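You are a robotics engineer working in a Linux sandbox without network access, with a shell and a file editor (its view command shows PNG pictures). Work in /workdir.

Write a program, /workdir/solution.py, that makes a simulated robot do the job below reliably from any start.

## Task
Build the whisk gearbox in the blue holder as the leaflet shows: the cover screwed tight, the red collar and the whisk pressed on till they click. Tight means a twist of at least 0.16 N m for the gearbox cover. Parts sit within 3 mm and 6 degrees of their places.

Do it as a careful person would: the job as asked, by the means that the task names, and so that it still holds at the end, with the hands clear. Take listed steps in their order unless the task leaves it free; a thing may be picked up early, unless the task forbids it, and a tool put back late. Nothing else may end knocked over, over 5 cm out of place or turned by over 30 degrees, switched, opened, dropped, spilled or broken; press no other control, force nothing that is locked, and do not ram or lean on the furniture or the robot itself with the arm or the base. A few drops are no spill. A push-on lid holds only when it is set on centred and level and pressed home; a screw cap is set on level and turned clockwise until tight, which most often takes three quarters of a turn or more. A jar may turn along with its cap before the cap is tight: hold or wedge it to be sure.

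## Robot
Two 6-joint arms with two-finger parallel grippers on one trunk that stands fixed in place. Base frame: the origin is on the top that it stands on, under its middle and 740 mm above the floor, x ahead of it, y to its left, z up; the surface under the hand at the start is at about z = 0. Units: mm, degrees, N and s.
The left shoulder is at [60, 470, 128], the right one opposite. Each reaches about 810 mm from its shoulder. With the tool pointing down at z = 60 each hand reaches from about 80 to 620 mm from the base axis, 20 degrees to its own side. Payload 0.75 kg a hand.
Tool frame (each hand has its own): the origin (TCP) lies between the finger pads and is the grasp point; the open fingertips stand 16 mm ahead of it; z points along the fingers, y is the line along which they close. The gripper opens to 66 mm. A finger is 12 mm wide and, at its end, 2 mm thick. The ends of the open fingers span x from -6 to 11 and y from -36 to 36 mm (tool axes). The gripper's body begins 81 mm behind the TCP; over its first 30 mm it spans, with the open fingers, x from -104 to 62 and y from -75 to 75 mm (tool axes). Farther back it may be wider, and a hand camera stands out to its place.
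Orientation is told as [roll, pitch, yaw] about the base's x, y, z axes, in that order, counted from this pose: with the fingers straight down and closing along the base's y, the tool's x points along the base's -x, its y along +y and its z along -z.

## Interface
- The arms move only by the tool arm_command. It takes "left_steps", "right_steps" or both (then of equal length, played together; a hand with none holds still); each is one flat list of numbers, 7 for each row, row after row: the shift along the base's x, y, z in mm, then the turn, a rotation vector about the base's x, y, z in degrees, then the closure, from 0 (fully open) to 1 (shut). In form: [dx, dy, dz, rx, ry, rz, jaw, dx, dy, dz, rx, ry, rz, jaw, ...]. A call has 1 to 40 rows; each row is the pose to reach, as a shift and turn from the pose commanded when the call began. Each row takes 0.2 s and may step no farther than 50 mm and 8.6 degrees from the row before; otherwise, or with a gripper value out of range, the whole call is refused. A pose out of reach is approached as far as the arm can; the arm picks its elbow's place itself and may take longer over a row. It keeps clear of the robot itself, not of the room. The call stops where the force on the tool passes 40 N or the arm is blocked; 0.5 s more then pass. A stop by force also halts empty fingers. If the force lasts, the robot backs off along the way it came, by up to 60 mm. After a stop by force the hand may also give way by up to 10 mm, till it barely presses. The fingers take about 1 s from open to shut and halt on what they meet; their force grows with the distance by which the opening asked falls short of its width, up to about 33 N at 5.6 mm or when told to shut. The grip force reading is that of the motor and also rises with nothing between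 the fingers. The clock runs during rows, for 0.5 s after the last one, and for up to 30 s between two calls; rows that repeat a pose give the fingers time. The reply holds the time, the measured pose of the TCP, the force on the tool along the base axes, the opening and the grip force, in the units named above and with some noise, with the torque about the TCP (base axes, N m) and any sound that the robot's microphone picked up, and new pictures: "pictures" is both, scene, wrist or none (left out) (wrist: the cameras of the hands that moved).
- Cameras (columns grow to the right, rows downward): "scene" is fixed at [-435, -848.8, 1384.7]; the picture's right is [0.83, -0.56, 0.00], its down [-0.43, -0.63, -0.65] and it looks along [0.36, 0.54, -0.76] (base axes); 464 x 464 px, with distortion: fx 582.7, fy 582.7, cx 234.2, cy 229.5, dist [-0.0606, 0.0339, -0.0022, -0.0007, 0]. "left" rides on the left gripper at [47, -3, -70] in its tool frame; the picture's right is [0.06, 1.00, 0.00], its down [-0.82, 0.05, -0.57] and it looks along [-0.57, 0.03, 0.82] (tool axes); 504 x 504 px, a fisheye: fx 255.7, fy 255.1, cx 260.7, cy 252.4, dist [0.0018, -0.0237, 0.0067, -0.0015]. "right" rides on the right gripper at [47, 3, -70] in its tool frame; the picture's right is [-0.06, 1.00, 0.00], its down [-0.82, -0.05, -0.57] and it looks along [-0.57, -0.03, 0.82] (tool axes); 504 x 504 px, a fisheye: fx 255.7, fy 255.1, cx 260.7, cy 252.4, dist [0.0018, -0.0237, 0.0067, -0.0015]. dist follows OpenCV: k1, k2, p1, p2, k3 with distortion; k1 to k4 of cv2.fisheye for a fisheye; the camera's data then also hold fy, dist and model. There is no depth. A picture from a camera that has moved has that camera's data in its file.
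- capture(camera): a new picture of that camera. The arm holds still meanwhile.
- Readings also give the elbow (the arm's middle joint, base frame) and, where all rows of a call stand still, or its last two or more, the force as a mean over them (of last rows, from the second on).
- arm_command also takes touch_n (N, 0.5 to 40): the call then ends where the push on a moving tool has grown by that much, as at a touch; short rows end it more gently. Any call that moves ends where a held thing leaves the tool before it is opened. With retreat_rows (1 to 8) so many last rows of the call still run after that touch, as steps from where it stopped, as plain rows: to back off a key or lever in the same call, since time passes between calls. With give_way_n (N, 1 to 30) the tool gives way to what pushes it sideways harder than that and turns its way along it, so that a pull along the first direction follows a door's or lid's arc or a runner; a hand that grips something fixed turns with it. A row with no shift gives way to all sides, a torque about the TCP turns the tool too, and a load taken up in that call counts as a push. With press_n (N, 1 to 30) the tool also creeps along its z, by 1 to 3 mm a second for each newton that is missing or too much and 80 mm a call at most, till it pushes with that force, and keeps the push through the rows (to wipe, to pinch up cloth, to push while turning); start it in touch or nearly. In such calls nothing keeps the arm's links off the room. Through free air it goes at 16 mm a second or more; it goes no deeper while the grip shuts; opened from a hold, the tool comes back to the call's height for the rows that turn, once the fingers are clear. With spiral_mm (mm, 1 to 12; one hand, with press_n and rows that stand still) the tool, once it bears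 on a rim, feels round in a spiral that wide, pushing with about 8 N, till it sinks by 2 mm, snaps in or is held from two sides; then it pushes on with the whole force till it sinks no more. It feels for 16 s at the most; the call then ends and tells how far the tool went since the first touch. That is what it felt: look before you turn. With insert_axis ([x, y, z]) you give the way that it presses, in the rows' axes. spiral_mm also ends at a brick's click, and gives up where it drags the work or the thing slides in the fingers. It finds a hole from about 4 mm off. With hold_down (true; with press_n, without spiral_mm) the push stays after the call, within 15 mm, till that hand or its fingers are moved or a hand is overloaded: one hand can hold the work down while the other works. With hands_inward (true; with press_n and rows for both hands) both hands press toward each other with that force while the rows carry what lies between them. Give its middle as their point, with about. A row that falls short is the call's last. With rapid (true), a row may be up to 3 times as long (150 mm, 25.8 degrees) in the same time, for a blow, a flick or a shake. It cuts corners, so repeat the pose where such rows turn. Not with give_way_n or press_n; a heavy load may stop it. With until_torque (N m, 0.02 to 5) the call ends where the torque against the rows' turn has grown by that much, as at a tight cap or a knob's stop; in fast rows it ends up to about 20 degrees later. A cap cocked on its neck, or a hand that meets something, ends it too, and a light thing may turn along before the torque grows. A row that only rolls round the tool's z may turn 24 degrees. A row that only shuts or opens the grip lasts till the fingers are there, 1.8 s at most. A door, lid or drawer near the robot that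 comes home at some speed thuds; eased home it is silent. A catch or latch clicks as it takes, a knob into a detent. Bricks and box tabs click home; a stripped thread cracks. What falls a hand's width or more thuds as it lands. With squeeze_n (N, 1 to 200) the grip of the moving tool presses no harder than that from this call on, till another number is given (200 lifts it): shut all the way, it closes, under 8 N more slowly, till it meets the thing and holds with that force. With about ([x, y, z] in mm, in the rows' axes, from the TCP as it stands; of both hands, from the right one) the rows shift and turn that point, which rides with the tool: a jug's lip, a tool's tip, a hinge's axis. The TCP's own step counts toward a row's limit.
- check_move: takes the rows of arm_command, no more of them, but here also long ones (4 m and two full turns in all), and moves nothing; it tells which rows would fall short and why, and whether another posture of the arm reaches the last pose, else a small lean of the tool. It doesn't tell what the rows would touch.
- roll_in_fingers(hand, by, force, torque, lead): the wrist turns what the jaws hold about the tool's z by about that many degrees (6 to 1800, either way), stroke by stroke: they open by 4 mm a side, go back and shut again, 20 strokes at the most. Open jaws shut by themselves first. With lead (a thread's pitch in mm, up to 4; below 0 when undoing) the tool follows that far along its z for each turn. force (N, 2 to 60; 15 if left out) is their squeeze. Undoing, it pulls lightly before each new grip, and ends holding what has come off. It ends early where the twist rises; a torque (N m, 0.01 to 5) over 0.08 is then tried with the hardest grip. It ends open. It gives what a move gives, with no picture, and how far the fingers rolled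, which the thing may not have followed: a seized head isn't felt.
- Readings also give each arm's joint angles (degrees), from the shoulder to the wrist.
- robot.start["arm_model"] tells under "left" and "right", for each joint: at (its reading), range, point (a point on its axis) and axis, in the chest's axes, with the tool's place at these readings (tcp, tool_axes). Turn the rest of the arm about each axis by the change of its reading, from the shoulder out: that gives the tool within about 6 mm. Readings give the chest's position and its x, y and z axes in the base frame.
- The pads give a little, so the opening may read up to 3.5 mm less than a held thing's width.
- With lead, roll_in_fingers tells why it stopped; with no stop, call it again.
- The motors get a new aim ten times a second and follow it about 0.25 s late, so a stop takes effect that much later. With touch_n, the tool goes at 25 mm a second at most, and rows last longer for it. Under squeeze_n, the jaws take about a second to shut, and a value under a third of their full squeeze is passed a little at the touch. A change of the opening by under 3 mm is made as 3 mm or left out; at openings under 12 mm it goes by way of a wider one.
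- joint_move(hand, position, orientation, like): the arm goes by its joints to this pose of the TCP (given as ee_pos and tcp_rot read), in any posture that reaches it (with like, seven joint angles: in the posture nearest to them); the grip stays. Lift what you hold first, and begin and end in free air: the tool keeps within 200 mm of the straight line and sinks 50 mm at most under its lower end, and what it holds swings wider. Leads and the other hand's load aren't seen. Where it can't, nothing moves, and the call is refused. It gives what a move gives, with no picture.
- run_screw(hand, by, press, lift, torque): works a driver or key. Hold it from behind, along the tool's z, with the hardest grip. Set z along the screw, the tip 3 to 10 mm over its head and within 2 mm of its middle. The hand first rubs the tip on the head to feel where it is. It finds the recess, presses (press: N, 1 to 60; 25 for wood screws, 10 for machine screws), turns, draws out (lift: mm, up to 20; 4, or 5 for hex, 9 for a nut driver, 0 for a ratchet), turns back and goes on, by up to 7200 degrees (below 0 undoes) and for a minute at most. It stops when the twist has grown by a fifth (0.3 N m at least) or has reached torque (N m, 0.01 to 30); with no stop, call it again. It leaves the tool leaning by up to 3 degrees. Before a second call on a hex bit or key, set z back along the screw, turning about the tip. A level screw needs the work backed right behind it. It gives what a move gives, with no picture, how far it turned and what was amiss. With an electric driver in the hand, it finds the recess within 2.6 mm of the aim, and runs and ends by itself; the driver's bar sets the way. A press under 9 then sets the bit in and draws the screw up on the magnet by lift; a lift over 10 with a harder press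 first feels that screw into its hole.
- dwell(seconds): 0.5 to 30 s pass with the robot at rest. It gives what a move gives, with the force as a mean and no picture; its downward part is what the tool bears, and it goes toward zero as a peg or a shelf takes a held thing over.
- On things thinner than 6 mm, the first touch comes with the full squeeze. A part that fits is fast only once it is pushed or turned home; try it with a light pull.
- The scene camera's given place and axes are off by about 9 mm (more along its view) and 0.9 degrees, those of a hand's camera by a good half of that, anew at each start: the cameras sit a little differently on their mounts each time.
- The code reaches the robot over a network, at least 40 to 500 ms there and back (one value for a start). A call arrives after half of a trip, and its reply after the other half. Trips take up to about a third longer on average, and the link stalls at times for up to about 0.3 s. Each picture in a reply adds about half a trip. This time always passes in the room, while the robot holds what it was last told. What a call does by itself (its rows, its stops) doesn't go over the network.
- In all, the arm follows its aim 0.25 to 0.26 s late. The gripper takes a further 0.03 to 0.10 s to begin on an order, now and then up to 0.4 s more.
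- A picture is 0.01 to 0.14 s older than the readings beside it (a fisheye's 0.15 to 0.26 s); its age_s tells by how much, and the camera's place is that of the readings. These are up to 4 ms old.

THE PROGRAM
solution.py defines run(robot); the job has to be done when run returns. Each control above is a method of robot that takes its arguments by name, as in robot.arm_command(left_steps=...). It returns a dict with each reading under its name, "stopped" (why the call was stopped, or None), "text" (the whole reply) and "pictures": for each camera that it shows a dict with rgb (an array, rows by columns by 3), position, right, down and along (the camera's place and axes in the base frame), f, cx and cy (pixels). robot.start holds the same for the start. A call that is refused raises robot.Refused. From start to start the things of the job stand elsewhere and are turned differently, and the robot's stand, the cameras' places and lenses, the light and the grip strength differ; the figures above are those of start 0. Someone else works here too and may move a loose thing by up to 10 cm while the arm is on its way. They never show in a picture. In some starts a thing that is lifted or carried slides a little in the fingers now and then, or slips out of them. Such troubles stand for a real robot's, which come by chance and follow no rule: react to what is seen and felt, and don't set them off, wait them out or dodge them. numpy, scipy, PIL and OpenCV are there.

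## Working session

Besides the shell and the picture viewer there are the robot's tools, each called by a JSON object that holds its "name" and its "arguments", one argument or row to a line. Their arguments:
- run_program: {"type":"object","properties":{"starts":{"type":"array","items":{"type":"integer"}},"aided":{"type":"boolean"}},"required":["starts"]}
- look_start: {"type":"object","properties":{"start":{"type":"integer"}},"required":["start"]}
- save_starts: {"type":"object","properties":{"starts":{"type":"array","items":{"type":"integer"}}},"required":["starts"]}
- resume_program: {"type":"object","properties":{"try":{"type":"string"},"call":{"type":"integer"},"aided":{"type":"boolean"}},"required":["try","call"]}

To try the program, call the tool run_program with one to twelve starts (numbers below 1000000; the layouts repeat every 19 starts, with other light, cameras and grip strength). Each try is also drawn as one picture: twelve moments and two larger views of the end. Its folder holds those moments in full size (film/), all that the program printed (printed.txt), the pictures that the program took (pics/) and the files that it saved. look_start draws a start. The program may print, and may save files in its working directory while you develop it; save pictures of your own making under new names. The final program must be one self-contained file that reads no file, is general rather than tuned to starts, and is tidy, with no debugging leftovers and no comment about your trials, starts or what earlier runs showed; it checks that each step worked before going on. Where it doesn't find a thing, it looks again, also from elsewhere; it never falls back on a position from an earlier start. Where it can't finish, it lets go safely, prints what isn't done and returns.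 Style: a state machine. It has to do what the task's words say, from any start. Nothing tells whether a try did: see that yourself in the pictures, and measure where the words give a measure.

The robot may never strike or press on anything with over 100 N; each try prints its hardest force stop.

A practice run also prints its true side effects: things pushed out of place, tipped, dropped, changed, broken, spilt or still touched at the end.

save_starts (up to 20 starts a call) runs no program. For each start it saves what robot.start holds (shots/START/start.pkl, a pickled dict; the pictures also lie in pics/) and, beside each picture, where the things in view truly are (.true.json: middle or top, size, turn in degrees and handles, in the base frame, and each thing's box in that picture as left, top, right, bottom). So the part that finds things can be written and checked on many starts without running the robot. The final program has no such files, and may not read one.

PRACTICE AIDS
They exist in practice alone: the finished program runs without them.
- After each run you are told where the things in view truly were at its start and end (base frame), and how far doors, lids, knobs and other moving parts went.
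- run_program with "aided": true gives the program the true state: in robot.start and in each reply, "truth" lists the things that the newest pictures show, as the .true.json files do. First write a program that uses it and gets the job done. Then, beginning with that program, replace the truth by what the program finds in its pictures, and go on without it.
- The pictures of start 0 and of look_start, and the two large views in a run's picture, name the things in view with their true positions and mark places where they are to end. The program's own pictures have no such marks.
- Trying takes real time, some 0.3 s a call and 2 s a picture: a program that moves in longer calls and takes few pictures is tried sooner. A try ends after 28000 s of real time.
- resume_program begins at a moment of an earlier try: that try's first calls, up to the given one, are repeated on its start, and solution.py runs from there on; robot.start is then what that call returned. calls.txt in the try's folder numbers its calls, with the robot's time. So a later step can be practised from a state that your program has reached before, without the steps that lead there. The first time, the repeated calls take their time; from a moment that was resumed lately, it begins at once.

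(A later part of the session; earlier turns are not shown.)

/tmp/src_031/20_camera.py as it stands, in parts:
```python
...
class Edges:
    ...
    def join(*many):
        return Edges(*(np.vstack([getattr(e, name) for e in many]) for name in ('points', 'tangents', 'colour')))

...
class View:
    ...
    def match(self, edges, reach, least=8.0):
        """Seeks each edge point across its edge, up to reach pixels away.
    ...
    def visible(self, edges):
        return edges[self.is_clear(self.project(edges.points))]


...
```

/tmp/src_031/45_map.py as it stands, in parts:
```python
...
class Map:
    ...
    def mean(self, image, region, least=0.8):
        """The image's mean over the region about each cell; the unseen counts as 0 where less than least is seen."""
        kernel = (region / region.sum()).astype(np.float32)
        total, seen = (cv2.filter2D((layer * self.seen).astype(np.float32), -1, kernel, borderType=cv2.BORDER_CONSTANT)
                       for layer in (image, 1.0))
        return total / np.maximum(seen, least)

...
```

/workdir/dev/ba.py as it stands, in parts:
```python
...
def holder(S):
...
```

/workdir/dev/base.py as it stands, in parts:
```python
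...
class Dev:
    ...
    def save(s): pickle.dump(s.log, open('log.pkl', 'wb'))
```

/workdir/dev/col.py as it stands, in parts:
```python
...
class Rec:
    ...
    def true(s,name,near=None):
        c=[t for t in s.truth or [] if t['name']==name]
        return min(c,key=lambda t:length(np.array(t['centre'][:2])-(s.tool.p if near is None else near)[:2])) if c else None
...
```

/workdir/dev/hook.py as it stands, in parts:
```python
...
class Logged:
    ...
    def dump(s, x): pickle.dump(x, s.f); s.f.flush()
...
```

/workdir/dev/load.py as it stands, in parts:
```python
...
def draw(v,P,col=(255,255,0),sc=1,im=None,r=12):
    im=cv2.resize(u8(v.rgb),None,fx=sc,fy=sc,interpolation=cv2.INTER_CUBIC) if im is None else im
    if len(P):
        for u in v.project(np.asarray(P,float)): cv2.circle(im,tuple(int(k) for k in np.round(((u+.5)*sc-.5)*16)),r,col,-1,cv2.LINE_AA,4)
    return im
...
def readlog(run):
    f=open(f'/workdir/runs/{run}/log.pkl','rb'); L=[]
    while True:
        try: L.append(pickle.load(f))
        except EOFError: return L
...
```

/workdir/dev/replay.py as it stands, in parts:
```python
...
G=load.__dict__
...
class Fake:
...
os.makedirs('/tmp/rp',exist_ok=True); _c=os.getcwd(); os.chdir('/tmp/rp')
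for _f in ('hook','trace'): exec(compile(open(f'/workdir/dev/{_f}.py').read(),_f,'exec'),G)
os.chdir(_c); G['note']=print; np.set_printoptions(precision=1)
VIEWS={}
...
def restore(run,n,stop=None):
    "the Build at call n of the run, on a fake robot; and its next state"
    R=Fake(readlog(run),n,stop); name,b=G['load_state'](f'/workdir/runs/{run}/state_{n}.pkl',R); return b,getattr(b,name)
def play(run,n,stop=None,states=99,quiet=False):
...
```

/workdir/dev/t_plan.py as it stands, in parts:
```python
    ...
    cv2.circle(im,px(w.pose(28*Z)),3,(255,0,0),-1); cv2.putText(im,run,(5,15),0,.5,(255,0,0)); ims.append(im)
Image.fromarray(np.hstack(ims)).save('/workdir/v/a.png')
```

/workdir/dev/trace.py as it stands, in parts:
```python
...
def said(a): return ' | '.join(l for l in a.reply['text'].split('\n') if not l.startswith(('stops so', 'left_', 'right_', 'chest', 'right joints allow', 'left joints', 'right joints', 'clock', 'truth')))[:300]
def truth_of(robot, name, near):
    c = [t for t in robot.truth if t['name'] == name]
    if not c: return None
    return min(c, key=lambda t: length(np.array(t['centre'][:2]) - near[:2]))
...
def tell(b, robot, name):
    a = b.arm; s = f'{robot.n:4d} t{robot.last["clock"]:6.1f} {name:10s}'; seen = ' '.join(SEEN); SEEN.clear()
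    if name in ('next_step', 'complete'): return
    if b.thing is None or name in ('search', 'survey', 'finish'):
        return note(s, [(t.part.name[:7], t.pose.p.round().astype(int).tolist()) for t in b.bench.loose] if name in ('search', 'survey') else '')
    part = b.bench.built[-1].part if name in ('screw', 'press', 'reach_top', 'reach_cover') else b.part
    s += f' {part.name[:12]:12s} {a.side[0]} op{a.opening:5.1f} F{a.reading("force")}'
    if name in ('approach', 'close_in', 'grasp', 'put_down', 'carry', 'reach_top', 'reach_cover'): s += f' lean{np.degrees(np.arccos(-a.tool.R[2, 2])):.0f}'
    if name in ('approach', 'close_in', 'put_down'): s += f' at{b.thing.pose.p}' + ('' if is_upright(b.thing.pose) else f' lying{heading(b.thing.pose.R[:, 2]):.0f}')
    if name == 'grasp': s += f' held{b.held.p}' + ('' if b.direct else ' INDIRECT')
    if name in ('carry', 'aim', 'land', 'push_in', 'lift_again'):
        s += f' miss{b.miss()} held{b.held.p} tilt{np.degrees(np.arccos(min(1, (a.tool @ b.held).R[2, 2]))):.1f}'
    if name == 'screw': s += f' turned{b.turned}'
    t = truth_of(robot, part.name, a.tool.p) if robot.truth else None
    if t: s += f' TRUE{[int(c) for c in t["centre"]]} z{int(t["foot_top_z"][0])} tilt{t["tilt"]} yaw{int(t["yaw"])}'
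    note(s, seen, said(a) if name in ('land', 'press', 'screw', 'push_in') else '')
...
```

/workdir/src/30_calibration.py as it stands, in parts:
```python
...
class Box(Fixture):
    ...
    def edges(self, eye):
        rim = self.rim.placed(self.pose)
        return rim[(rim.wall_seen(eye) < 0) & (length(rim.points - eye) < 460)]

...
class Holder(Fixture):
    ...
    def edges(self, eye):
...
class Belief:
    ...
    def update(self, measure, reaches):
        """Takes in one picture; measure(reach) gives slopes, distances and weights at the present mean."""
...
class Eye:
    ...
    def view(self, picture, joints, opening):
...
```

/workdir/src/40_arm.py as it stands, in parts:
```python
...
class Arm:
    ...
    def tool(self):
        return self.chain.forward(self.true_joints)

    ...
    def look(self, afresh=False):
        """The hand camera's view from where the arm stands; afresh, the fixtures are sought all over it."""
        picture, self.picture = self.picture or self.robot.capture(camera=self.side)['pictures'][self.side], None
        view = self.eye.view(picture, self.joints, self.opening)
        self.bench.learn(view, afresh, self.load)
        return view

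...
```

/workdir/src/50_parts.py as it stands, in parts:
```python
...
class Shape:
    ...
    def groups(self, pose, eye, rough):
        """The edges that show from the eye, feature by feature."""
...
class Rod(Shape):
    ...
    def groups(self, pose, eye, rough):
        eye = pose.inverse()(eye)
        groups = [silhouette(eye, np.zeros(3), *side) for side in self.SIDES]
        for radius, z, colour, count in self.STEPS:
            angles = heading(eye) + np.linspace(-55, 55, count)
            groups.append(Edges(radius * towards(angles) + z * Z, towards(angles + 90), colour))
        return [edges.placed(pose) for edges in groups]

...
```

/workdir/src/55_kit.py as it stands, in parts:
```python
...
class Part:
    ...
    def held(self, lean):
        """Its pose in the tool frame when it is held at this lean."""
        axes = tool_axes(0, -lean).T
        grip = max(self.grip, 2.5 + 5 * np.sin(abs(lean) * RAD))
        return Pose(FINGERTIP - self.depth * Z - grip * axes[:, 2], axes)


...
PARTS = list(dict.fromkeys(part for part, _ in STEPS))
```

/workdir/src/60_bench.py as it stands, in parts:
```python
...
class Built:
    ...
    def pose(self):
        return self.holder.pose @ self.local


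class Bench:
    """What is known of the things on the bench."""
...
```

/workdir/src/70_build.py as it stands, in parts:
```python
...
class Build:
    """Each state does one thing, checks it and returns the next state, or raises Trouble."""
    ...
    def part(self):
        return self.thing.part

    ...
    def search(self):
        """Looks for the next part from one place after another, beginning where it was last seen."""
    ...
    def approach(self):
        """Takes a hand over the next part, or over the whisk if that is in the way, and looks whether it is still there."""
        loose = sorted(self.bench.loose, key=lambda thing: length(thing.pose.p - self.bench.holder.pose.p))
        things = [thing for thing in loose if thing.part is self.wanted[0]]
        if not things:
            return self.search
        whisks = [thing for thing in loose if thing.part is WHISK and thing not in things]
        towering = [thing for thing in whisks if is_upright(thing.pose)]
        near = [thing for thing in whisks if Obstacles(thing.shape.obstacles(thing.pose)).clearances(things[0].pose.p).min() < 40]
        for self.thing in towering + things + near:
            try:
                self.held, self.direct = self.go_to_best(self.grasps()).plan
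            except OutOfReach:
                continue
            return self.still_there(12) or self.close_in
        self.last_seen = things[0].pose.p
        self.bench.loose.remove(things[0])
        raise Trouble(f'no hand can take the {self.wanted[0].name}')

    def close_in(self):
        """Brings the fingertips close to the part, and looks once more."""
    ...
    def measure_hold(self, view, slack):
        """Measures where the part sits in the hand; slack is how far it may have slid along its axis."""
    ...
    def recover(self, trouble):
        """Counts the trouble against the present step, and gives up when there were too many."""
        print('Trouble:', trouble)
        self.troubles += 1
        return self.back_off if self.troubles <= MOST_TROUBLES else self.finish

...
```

```bash
cd /workdir; cat > dev/t_cal.py <<'E'
"t_cal.py RUN n_state stop : replay from a state, print calibration after each look"
import sys; sys.path.insert(0,'/workdir/dev')
from replay import *
import replay
from PIL import Image
run=sys.argv[1]; ims=[]
_learn=Bench.learn
def learn(self,view,afresh,load):
    p0=view.pose.p.copy(); _learn(self,view,afresh,load); e=view.eye; B=self.belief
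    sd=np.sqrt(np.diag(B.spread))
    print(CUR[0].n if CUR else '', 'cam',view.pose.p,'moved',view.pose.p-p0,'off',B.mean[e.offset],'sd',sd[e.offset],'wan',B.mean[e.wander],'mnt',B.mean[e.mount],{['blk','blue','pale'][self.boxes.index(f)] if f in self.boxes else 'hold':(round(m[0],2),m[1]) for f,m in view.matched.items()},'H',B.mean[self.holder.slot])
    pts=np.vstack([view.visible(f.edges(view.pose.p)).points for f in [self.holder]+self.boxes if f.known])
    im=draw(view,pts,sc=1,r=14); cv2.putText(im,str(CUR[0].n),(5,15),0,.5,(255,255,0)); ims.append(im[:400])
Bench.learn=learn; CUR=[]
n=int(sys.argv[2])
if n==0:
    R=Fake(readlog(run),0,int(sys.argv[3])); CUR.append(R); b=Build(R); state=b.survey
else:
    b,state=restore(run,n,int(sys.argv[3])); CUR.append(b.robot)
try:
    while state:
        try: state=state()
        except Trouble as t: state=b.recover(t)
except Done: pass
ims=ims[-int(sys.argv[4]) if len(sys.argv)>4 else 0:]
while len(ims)%4: ims.append(ims[0]*0)
Image.fromarray(np.vstack([np.hstack(ims[i:i+4]) for i in range(0,len(ims),4)])).save('/workdir/v/a.png')
E
time python dev/t_cal.py 032_start12 0 35 16; python - <<'E'
import json,glob
for f in sorted(glob.glob('/workdir/shots/12/pics/*.true.json'))[:1]:
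    for t in json.load(open(f))['things']:
        if 'hold' in t['name'] or 'tray' in t['name'] or 'block' in t['name']: print(t['name'],t['centre'],t['yaw'])
E
```

```text
0 cam [221.1 223.6 386. ] moved [-3.9  1.3  4.1] off [-0.5 -0.  -0.4  2.1  1.7  0. ] sd [2.1 1.6 1.8 0.4 0.4 2.3] wan [-0.  0.  0.  0.  0.  0.] mnt [-0.5 -2.4  1.2 -0.7 -0.2  0.3] {'blue': (np.float64(0.93), 75), 'hold': (np.float64(1.0), 94)} H [227.4  58.4  -3.9]
0 cam [294.5 -57.1 302.9] moved [-3.7  2.4  3.7] off [-0.2 -0.4  0.3  3.3 -1.2 -1.1] sd [0.9 1.1 2.  0.4 0.9 1.6] wan [-0. -0. -0.  0. -0. -0.] mnt [ 1.7 -0.1 -5.3 -0.  -0.2  0.3] {'pale': (np.float64(1.0), 48), 'blk': (np.float64(1.0), 26), 'hold': (np.float64(1.0), 78)} H [248.9  67.3  -0.5]
2 cam [275.5 209.3 295.2] moved [-9.1 -5.4 -0.1] off [-1.7 -0.9  0.7  1.9  1.2  3.1] sd [0.6 1.  1.2 0.3 0.4 1. ] wan [ 0.   0.   0.   0.1  0.  -0. ] mnt [-0.5 -2.4  1.2 -0.7 -0.3  0.3] {'hold': (np.float64(1.0), 98), 'blk': (np.float64(1.0), 23), 'blue': (np.float64(1.0), 74)} H [246.3  65.    0.6]
4 cam [ 285.2 -215.2  304.8] moved [4.6 3.  2.2] off [-0.2  0.8 -1.6  3.1 -0.1 -2.5] sd [0.5 0.6 0.8 0.3 0.4 0.7] wan [ 0.   0.1  0.  -0.   0.1 -0.1] mnt [ 1.7 -0.1 -5.3 -0.1 -0.1  0.3] {'hold': (np.float64(1.0), 41), 'blk': (np.float64(1.0), 19), 'pale': (np.float64(1.0), 75)} H [248.5  65.9   0.9]
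6 cam [180.7 212.4 311.3] moved [-0.6  0.2 -0.5] off [-1.9 -1.   0.9  2.   1.3  3.3] sd [0.3 0.7 0.8 0.3 0.3 0.5] wan [ 0.   0.1  0.   0.   0.  -0.1] mnt [-0.5 -2.4  1.2 -0.7 -0.3  0.3] {'blue': (np.float64(1.0), 60)} H [247.1  65.9   1.1]
8 cam [ 175.  -217.3  314.2] moved [-2.1 -0.9 -1.2] off [ 0.   0.5 -1.   3.3 -0.3 -2.2] sd [0.3 0.4 0.6 0.3 0.3 0.4] wan [-0.   0.1  0.  -0.  -0.  -0.1] mnt [ 1.7 -0.1 -5.3 -0.1 -0.1  0.2] {'pale': (np.float64(0.99), 67)} H [244.6  66.4   0.8]
12 cam [243.1 156.9 262.6] moved [-2.9 -2.5  0.4] off [-1.4 -1.2  1.   2.2  1.2  3.5] sd [0.3 0.5 0.6 0.2 0.3 0.4] wan [ 0.  -0.1 -0.   0.3 -0.  -0. ] mnt [-0.4 -2.5  1.3 -0.7 -0.3  0.2] {'hold': (np.float64(1.0), 112), 'blk': (np.float64(1.0), 12), 'pale': (np.float64(1.0), 21)} H [245.   64.8   0.9]
14 cam [189.4  93.8 181.8] moved [-2.4 -2.7  0.3] off [-1.1 -1.   0.7  2.1  1.1  3.9] sd [0.3 0.4 0.5 0.2 0.3 0.4] wan [ 0.1 -0.1  0.   0.2 -0.2 -0.1] mnt [-0.4 -2.4  1.3 -0.6 -0.3  0.3] {'hold': (np.float64(0.99), 109), 'blk': (np.float64(1.0), 37)} H [245.5  62.8   0.9]
18 cam [200.7 -19.1 262.5] moved [-2.1 -0.   1.8] off [-0.2 -0.  -0.4  3.4 -0.4 -2.4] sd [0.2 0.4 0.5 0.2 0.3 0.3] wan [-0.  -0.1 -0.   0.1 -0.  -0. ] mnt [ 1.9 -0.2 -5.2 -0.1 -0.3  0.2] {'hold': (np.float64(1.0), 88), 'blk': (np.float64(1.0), 23), 'pale': (np.float64(1.0), 12)} H [244.7  64.5   0.8]
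20 cam [244.4   3.1 180.7] moved [-1.1  1.1 -0.1] off [-0.1  0.1 -0.5  3.5 -0.6 -2.4] sd [0.2 0.3 0.5 0.2 0.3 0.3] wan [ 0.  -0.1  0.   0.1 -0.1 -0.1] mnt [ 1.9  0.1 -5.1  0.  -0.3  0.3] {'hold': (np.float64(1.0), 113), 'blk': (np.float64(1.0), 35), 'blue': (np.float64(0.88), 42)} H [245.   66.4   0.8]
24 cam [451.1 270.6 126.6] moved [ 0.  0. -0.] off [-1.2 -1.6  1.5  2.   0.9  3.7] sd [0.2 0.4 0.4 0.2 0.2 0.4] wan [ 0.  -0.   0.   0.1 -0.1 -0. ] mnt [-0.3 -2.3  1.3 -0.6 -0.4  0.3] {} H [245.   66.4   0.8]
25 cam [445.7 266.9 114.5] moved [ 0.  0. -0.] off [-1.2 -1.6  1.5  2.   0.9  3.7] sd [0.2 0.4 0.4 0.2 0.2 0.4] wan [ 0.  -0.   0.   0.1 -0.1 -0. ] mnt [-0.3 -2.3  1.3 -0.6 -0.4  0.3] {} H [245.   66.4   0.8]
27 cam [437.3 265.8 105.5] moved [ 0.  0. -0.] off [-1.2 -1.6  1.5  2.   0.9  3.7] sd [0.2 0.4 0.4 0.2 0.2 0.4] wan [ 0.  -0.   0.   0.1 -0.1 -0. ] mnt [-0.3 -2.3  1.3 -0.6 -0.4  0.3] {} H [245.   66.4   0.8]
29 cam [261.2  60.6 155. ] moved [-0.5  0.1 -4.2] off [-1.2 -1.2  1.2  1.9  1.1  3.5] sd [0.2 0.3 0.4 0.2 0.2 0.3] wan [ 0.1  0.2  0.3  0.   0.1 -0.2] mnt [-0.3 -2.2  1.3 -0.6 -0.4  0.3] {'hold': (np.float64(1.0), 58)} H [246.7  65.4   0.7]
30 cam [265.9  60.8 145.2] moved [ 0.5 -0.  -0.4] off [-1.2 -1.   1.   1.9  1.1  3.4] sd [0.2 0.3 0.3 0.2 0.2 0.3] wan [ 0.1  0.2  0.3  0.1  0.1 -0.3] mnt [-0.3 -2.2  1.3 -0.6 -0.4  0.3] {'hold': (np.float64(1.0), 65)} H [247.5  65.    0.7]
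32 cam [265.6  61.3 134.7] moved [ 0.4  0.1 -0.1] off [-1.3 -1.   0.9  1.8  1.1  3.3] sd [0.2 0.3 0.3 0.2 0.2 0.3] wan [ 0.1  0.1  0.3  0.   0.1 -0.3] mnt [-0.3 -2.2  1.3 -0.6 -0.4  0.3] {'hold': (np.float64(1.0), 65)} H [248.   64.8   0.6]
35 cam [285.5  62.  158.9] moved [ 0.4  0.4 -0.6] off [-1.3 -0.9  0.9  1.8  1.2  3.3] sd [0.2 0.2 0.3 0.2 0.2 0.2] wan [ 0.1  0.2  0.3 -0.   0.1 -0.2] mnt [-0.3 -2.2  1.3 -0.6 -0.4  0.3] {'hold': (np.float64(1.0), 84)} H [248.   64.8   0.6]
Trouble: the brass pinion is not in its place
whisk block [398.0, 52.0, 9.0] -94.0
real	1m0.361s
user	0m59.413s
sys	0m0.696s
```

View /workdir/v/a.png

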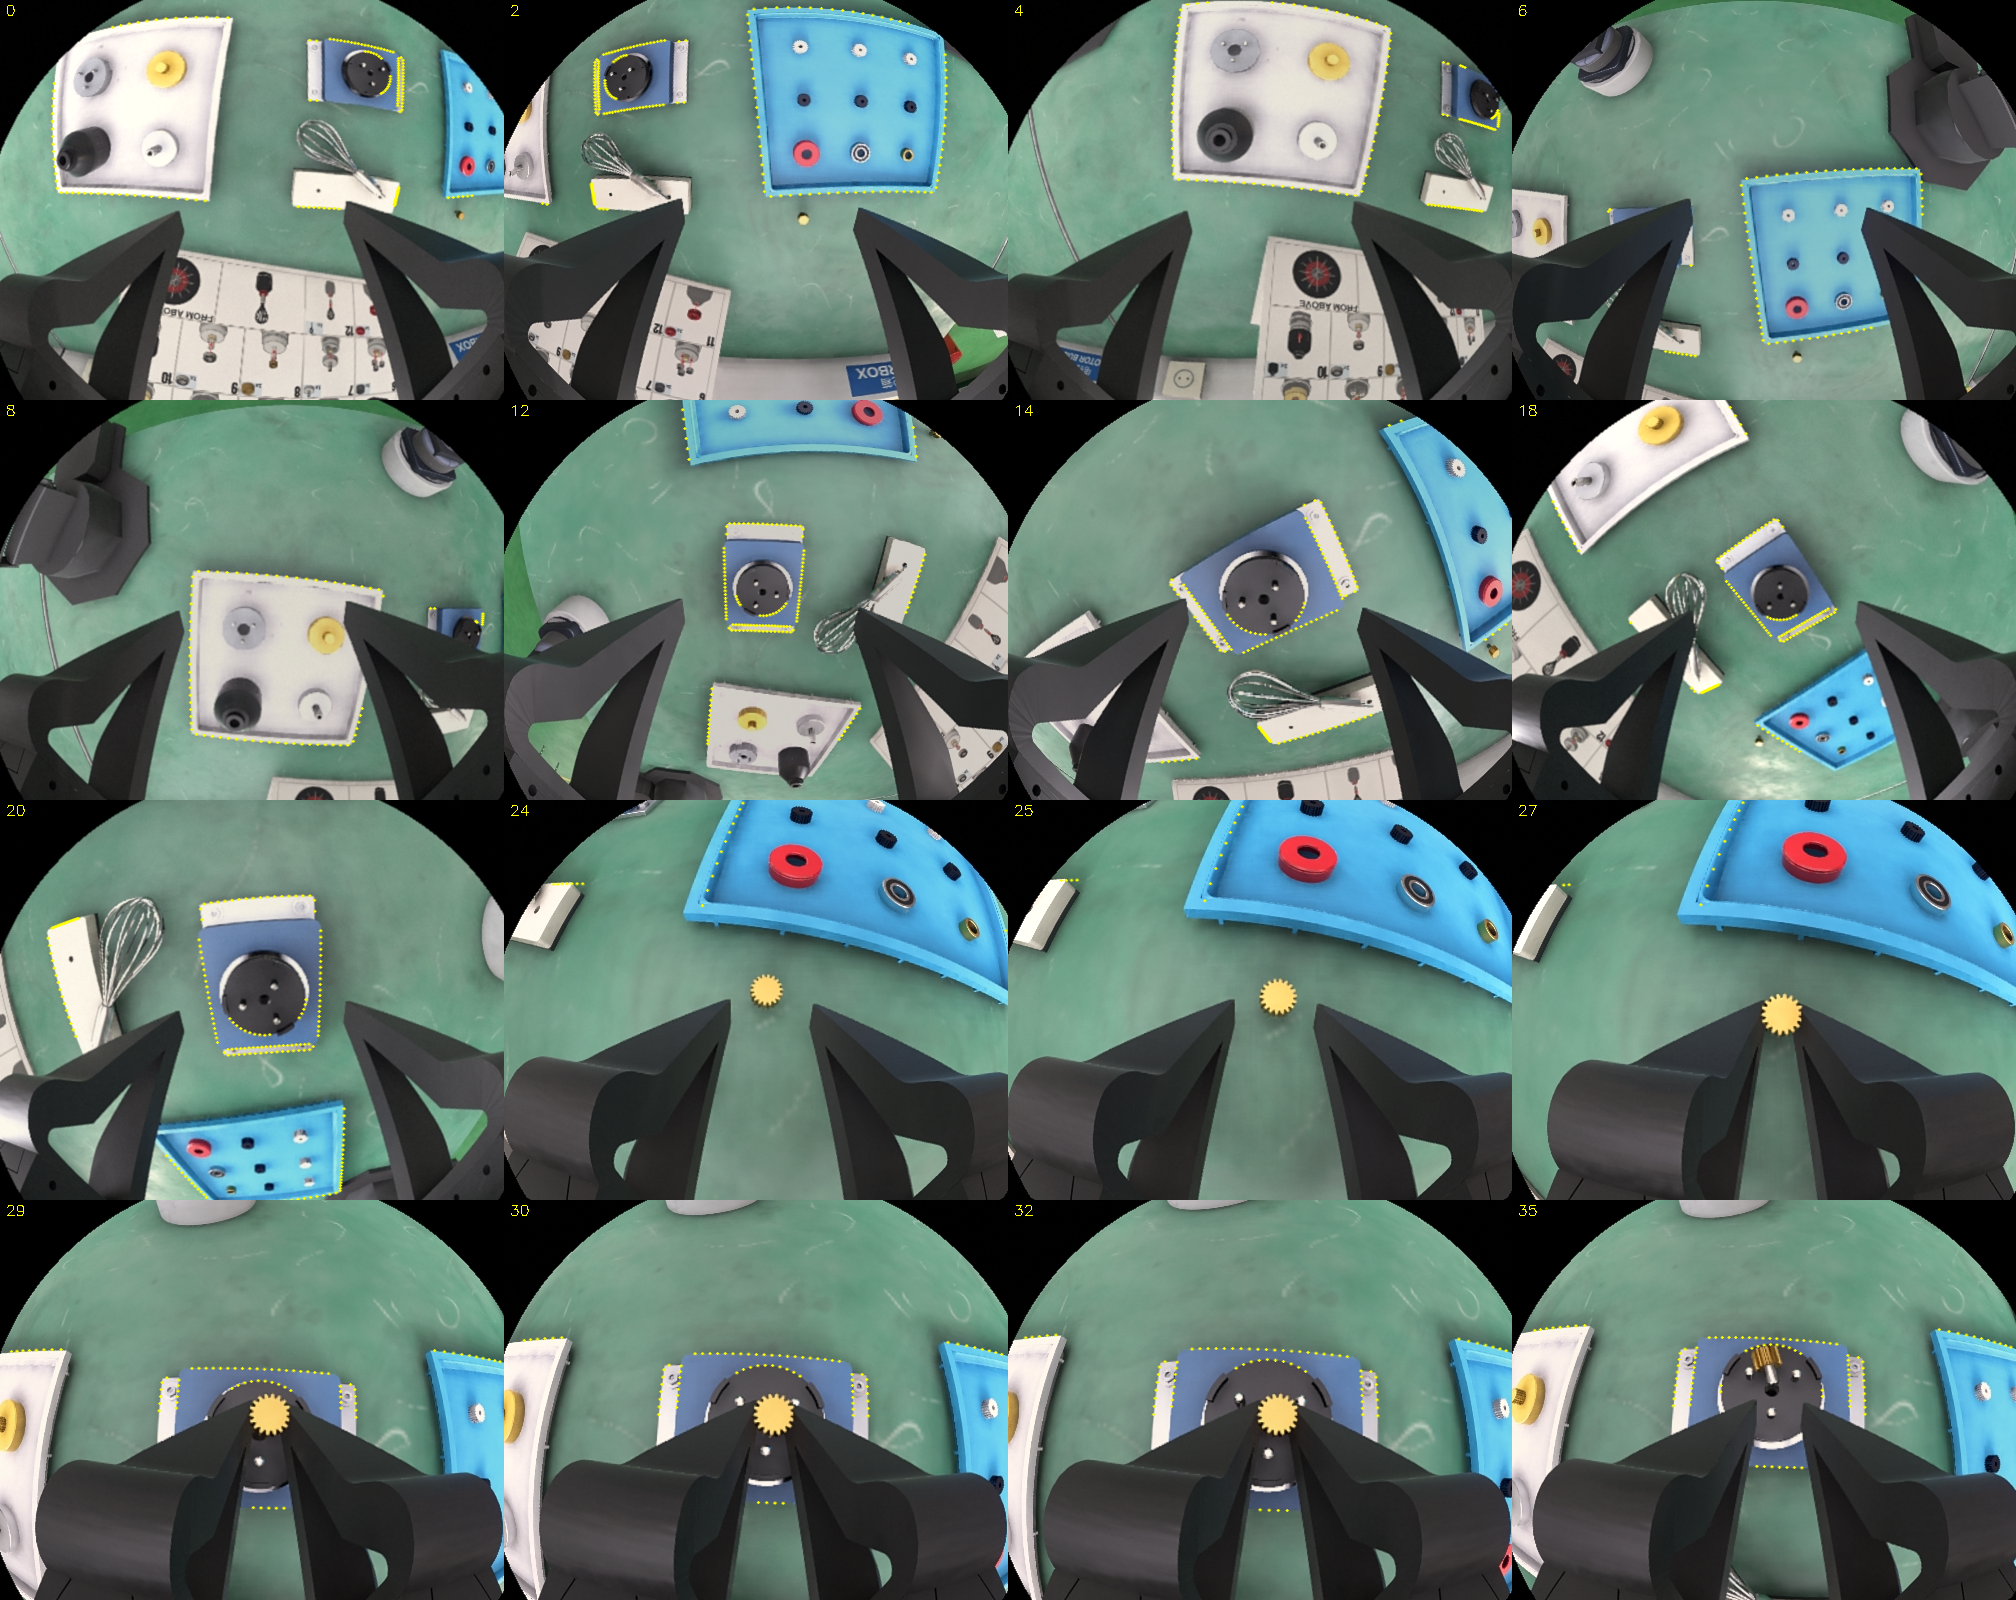

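```bash
cd /workdir; cat > dev/zerr.py <<'E'
"true minus believed foot height at each aim"
import sys,glob,re
meet={'brass pinion':36,'white planet':46,'yellow bell ':46,'pin deck    ':52,'black planet':62,'spindle gear':62,'brass bush  ':93,'spindle bear':93,'gearbox cove':52,'nose collar ':94,'wire whisk  ':93}
for d in sorted(glob.glob(f'/workdir/runs/{sys.argv[1]}*'),key=lambda d:int(d.split('start')[1].split('_')[0])):
    o=[];new=False
    for l in open(d+'/out.txt'):
        if ' grasp ' in l and 'TROUBLE' not in l: new=True; lean=re.search(r'lean(\d+)',l).group(1)
        m=re.match(r'\s*(\d+) t\s*[\d.]+ aim\s+(.{12}) (\w) .*miss\[(.*?)\].*TRUE.*? z(-?\d+)',l)
        if m and new:
            new=False; o.append(f"{m.group(2)[:2]}{m.group(3)}{lean}:{int(m.group(5))-meet[m.group(2)]-float(m.group(4).split()[2]):+.1f}")
    print(d.split('_')[-1],' '.join(o))
E
python dev/zerr.py 032; python dev/zerr.py 031; python dev/t_cal.py 032_start15 32 61 8 | cut -c1-330
```

```text
start2 brr38:+1.0 whl0:+0.6 whl12:+1.2 whl0:+1.3 yer0:-1.2 pir0:-0.4 bll12:+1.3 bll12:+0.6 bll0:+0.6 spr0:-0.8 brl12:+1.5 spl0:+0.9 ger0:+0.6 nol0:-0.3 wir3:+0.1
start4 brr38:+0.6 whl12:+1.1 whl24:+0.5 whl24:+1.4 yer12:-1.0 pir12:-0.7 bll12:-0.5 bll24:+0.6
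start6 brl38:+3.1 whl12:+0.3 whl0:+1.0 whl12:+0.5 yer0:-4.0 yer0:-0.3 pir0:-4.4 bll12:+0.7 bll0:+0.4 bll12:-0.2 spr0:-0.5 brl12:+0.8 spl12:+1.3 ger0:+0.4 nol12:-0.1 wir11:-0.8
start7 brl38:+0.4 whl12:+0.6 whl12:+1.3 whl12:+0.4 yer0:+0.2 pir0:-1.4 bll12:-0.2 bll12:-0.3 bll12:-0.2 spr0:+0.4 brl12:+0.4 spl0:+0.4 ger0:+0.5 nol0:-1.1 wil18:+0.1
start8 brr37:-0.3 whr12:+1.2 whl12:+2.0 whl12:+1.5 yer0:+0.2 pir0:-0.5 blr13:+0.4 bll12:+0.3 bll12:+0.7 spr0:+0.0 brl12:-0.4 spl12:+1.5 ger0:-5.4
start10 
start11 brr38:+1.9 whl12:+0.3 whl12:+0.6 whl0:+0.9 yer0:-0.3 pir0:-1.0 bll12:+0.5 bll12:+0.0 bll0:+0.2 spr0:-0.4 brl12:+0.2
start12 brl38:+8.3
start13 brl38:-0.7 whl12:+0.8 whl12:+1.5 whl12:+1.1 yer0:+0.0 pir0:-0.9 bll12:-0.2 bll12:+0.4 bll12:+0.1 spr0:+0.1 brl12:+0.8 spl1:+1.3 ger0:+0.5 nol0:-0.2 wir1:-0.8
start14 brl38:-0.2 whl12:+0.3 whl12:+0.7 whl12:+0.9 yer0:-0.5 pir0:-1.5 bll12:+0.8 bll12:+1.2 bll12:+0.5 spr0:+0.1 brl12:+0.0 spl12:+0.2 ger0:+1.0 nol12:-1.2 wir17:-1.6 wir10:-0.4
start15 brr38:-2.4 whl12:+0.9 whl12:+0.4 whl12:+0.2 yer0:+0.2 pir0:+0.0 bll12:+0.8 bll12:+0.4 bll12:+0.2 spr0:+1.2 brl12:-1.3 spl12:+0.5 ger0:+0.9 nol13:+1.1 wir15:-2.6 wir11:-1.1
start17 brl38:+0.1 whl12:+0.4 whl12:+0.9 whl12:+1.5 yel24:+0.9 pir24:-0.4 bll12:-0.2 bll12:+0.9 bll12:+0.7 spl12:-0.4 brl12:+0.9 spl12:+1.1 ger24:+1.8 nol12:-0.8 wil16:-2.1
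start1 brr38:-3.0 whl24:+1.3 whl12:+0.6 whl12:-0.2 yer0:+0.6 pir0:-0.8 bll12:+0.4 bll0:+0.7 bll12:-0.2 spr0:+0.2 brl12:-1.3 brl12:-1.2 spl0:+0.5 ger0:-0.5 nol0:-1.2 wir2:-15.4 wir17:-0.6
start2 brr38:+1.3 whl12:-0.1 whl0:+1.0 whl0:+1.1 yer0:-0.8 pir0:-1.1 bll12:+0.0 bll12:+0.4 bll0:+0.6 spr0:-0.2 brl12:+1.7 spl0:+1.1 ger0:+0.1 nol0:-0.8 wir2:-0.9
start3 brr38:-0.6 whl0:+0.6 whl12:+0.5 whl12:+0.2 yer0:-0.1 pir0:-0.3 bll0:+0.6 bll12:-0.2 bll12:+1.4 spr0:-0.3 brl12:-0.4 spl0:+0.8 ger0:+0.6 nol0:-1.3 wil18:+0.3
start4 brr24:-39.4 whl12:+0.6 whl38:+0.8 whl24:+0.5 yer12:-1.3 pir12:-1.5 pir12:-1.8 bll12:+0.1 bll24:+0.3 bll24:+0.0 spr12:+0.9 brl12:+0.0 spl12:+1.3 ger24:+0.9 nol13:-1.0
start11 
start17 brl38:-0.6 whl12:+0.5 whl12:+1.0 whl12:+1.3 yel24:+0.1 pir38:-1.5 bll12:-0.2 bll12:+0.2 bll12:-0.3 bll12:+0.6 bll12:-0.6 bll12:-0.5 bll12:+0.0 bll12:+0.4 bll12:+0.1
36 cam [400.   32.3 123.9] moved [-0.4  0.1 -4.6] off [-1.1  0.7 -0.2  3.6  0.9 -0.4] sd [0.2 0.3 0.4 0.2 0.2 0.3] wan [0.  0.3 0.2 0.3 0.3 0. ] mnt [ 1.6 -1.  -1.6  0.  -0.1  0.3] {'hold': (np.float64(1.0), 20), 'blk': (np.float64(0.72), 60)} H [197.  -41.6   0.1]
37 cam [397.8  21.5 115.9] moved [-0.  -0.2 -0.8] off [-1.1  0.9 -0.4  3.6  0.9 -0.5] sd [0.2 0.3 0.4 0.2 0.2 0.3] wan [ 0.   0.3  0.3  0.4  0.3 -0. ] mnt [ 1.6 -1.  -1.7  0.  -0.1  0.3] {'blk': (np.float64(0.75), 59)} H [197.4 -42.    0. ]
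Trouble: the fingers shut to 0 mm on the brass pinion
46 cam [343.5  75.3 232.7] moved [-0.1  0.1  2.9] off [-1.1  0.8 -0.3  3.5  0.8 -0.5] sd [0.2 0.3 0.4 0.2 0.2 0.2] wan [ 0.  -0.2 -0.1 -0.1 -0.  -0.1] mnt [ 1.6 -1.  -1.7  0.  -0.1  0.3] {'hold': (np.float64(1.0), 65), 'blk': (np.float64(1.0), 13)} H [197.3 -41.9   0.1]
48 cam [400.9  30.6 126.5] moved [-1.4  0.1 -4.1] off [-1.   0.8 -0.3  3.6  0.9 -0.4] sd [0.2 0.2 0.4 0.1 0.2 0.2] wan [0.  0.2 0.2 0.3 0.2 0.1] mnt [ 1.5 -1.1 -1.7 -0.  -0.   0.3] {'hold': (np.float64(1.0), 21), 'blk': (np.float64(0.75), 60)} H [197.  -42.1   0.1]
49 cam [396.7  19.9 117.7] moved [ 0.1  0.  -0.4] off [-1.   0.9 -0.3  3.7  0.9 -0.5] sd [0.2 0.2 0.4 0.1 0.2 0.2] wan [0.  0.3 0.2 0.4 0.3 0. ] mnt [ 1.5 -1.1 -1.7 -0.   0.   0.3] {'hold': (np.float64(1.0), 12), 'blk': (np.float64(0.71), 56)} H [197.1 -42.4   0.1]
Trouble: the fingers shut to 0 mm on the brass pinion
55 cam [346.   77.3 234.6] moved [ 0.2 -0.   2.6] off [-1.   0.8 -0.3  3.6  0.8 -0.5] sd [0.2 0.2 0.4 0.1 0.2 0.2] wan [ 0.  -0.2 -0.1 -0.1 -0.1 -0.1] mnt [ 1.5 -1.2 -1.7 -0.1  0.   0.2] {'hold': (np.float64(1.0), 65), 'blk': (np.float64(1.0), 14)} H [197.  -42.4   0.1]
59 cam [357.3  -4.4 112.4] moved [0. 0. 0.] off [ 0.2 -0.6  0.9  1.4 -1.2  1.2] sd [0.2 0.2 0.4 0.1 0.2 0.2] wan [ 0.  0.  0. -0.  0. -0.] mnt [-6.5 -2.1 11.3  0.5 -0.   0.6] {} H [197.  -42.4   0.1]
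60 cam [367.3  -3.2 100. ] moved [0. 0. 0.] off [ 0.2 -0.6  0.9  1.4 -1.2  1.2] sd [0.2 0.2 0.4 0.1 0.2 0.2] wan [ 0.  0.  0. -0.  0. -0.] mnt [-6.5 -2.1 11.3  0.5 -0.   0.6] {} H [197.  -42.4   0.1]
```

View /workdir/v/a.png

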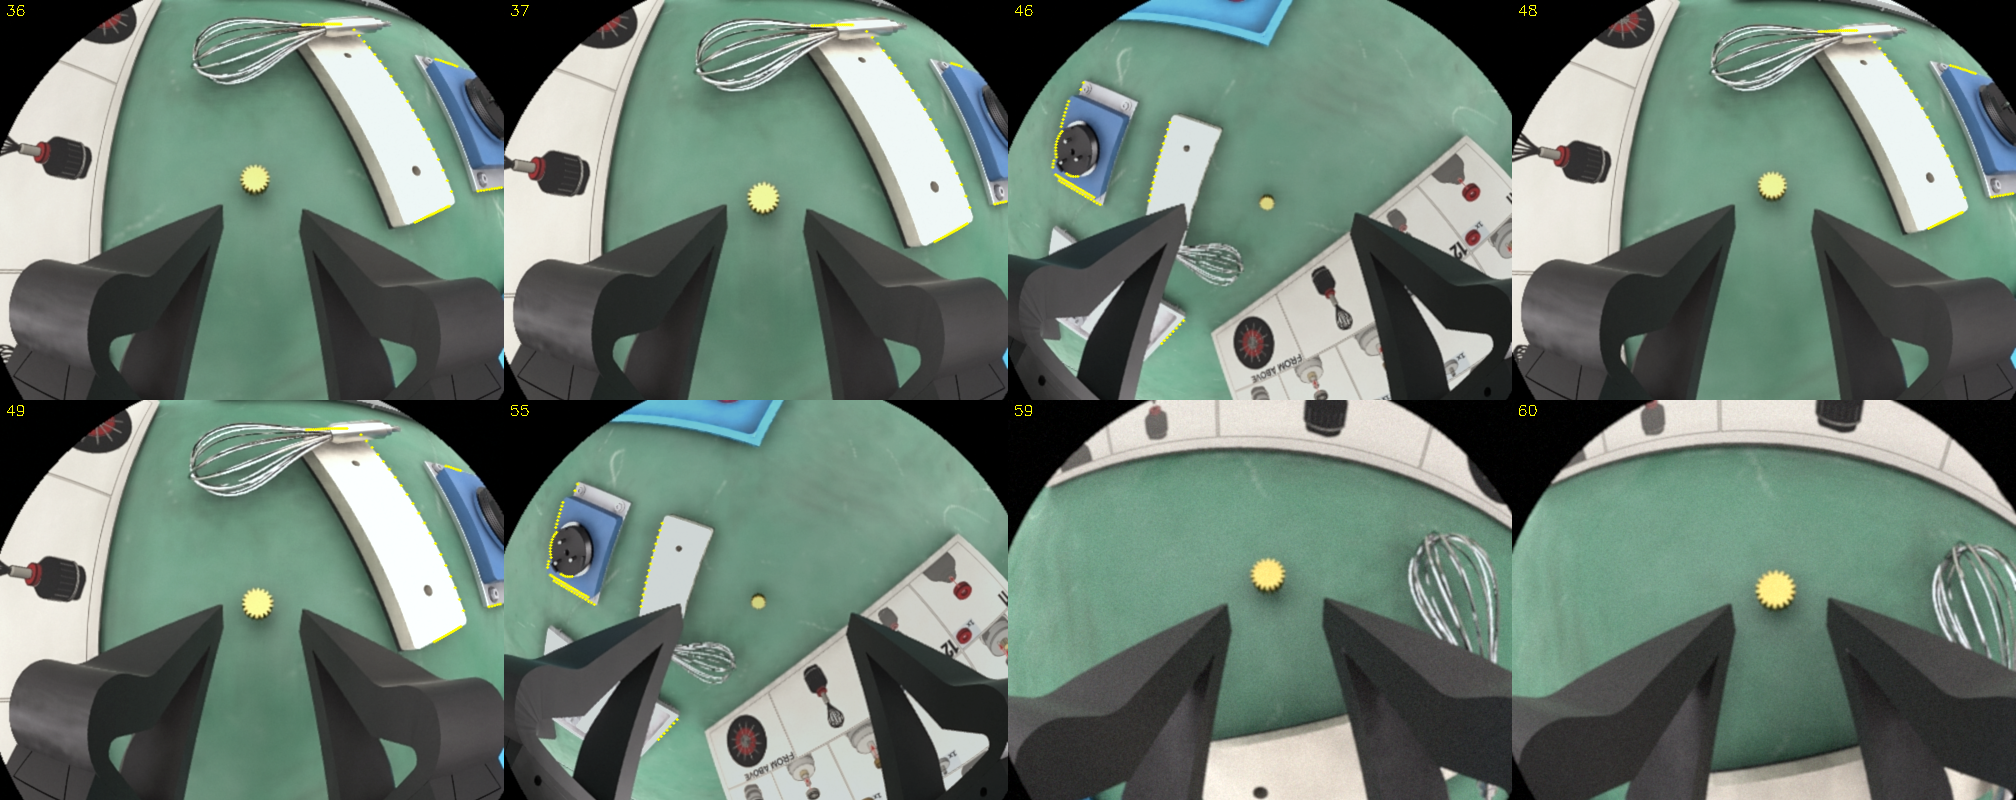

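```bash
cd /workdir; cat > dev/grab.py <<'E'
"grab.py RUN.. : caches, per grasp, the close_in view and the in-hand views with the true axial error -> /tmp/grab.pkl"
import sys; sys.path.insert(0,'/workdir/dev')
from replay import *
import re
G['tell']=lambda *a:None
out=[]
def pack(v): return dict(rgb=v.rgb.astype(np.float16),focal=v.focal,centre=v.centre,lens=v.lens,clear=v.clear,pose=(v.pose.p,v.pose.R),tool=(v.tool.p,v.tool.R),matched=sorted(m[1] for m in v.matched.values()))
for d in sorted(sum([glob.glob(f'/workdir/runs/{r}') for r in sys.argv[2:]],[])):
    run=os.path.basename(d); L=readlog(run); lines=[l for l in open(d+'/out.txt') if re.match(r'\s*\d+ t',l)][:400]
    for i,l in enumerate(lines):
        if l.split()[2+(l.split()[1]=='t')]!='close_in' or i+3>=len(lines): continue
        names=[re.match(r'\s*(\d+) t\s*[\d.]+ (\w+)',k).groups() for k in lines[i-1:i+4]]
        if [n for _,n in names[2:]]!=['grasp','carry','aim']: continue
        try:
            R=Fake(L,int(names[0][0])); name,b=G['load_state'](f'{d}/state_{names[0][0]}.pkl',R)
            if name!='close_in': continue
            b.close_in(); rec=dict(run=run,part=PARTS.index(b.part),n=R.n,close=pack(VIEWS[R.n]),thing=(b.thing.pose.p,b.thing.pose.R))
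            R=Fake(L,int(names[3][0])); name,b=G['load_state'](f'{d}/state_{names[3][0]}.pkl',R)
            v=b.arm.look(); b.measure_hold(v,.3); t=G['truth_of'](type('R',(),dict(truth=L[R.n][2]['truth'])),b.part.name,b.arm.tool.p)
            rec.update(hand=pack(v),held=(b.held.p,b.held.R),err=t['foot_top_z'][0]-(v.tool@b.held).p[2]); out.append(rec)
        except (Done,Trouble,TypeError) as e: print(run,names,repr(e))
pickle.dump(out,open(sys.argv[1],'wb')); print(len(out))
E
(python dev/grab.py /tmp/grab1.pkl '032_start1[1-7]' &) ; time python dev/grab.py /tmp/grab2.pkl '032_start?'; sleep 5
```

```text
67
74
real	0m30.184s
user	0m23.133s
sys	0m2.545s
```

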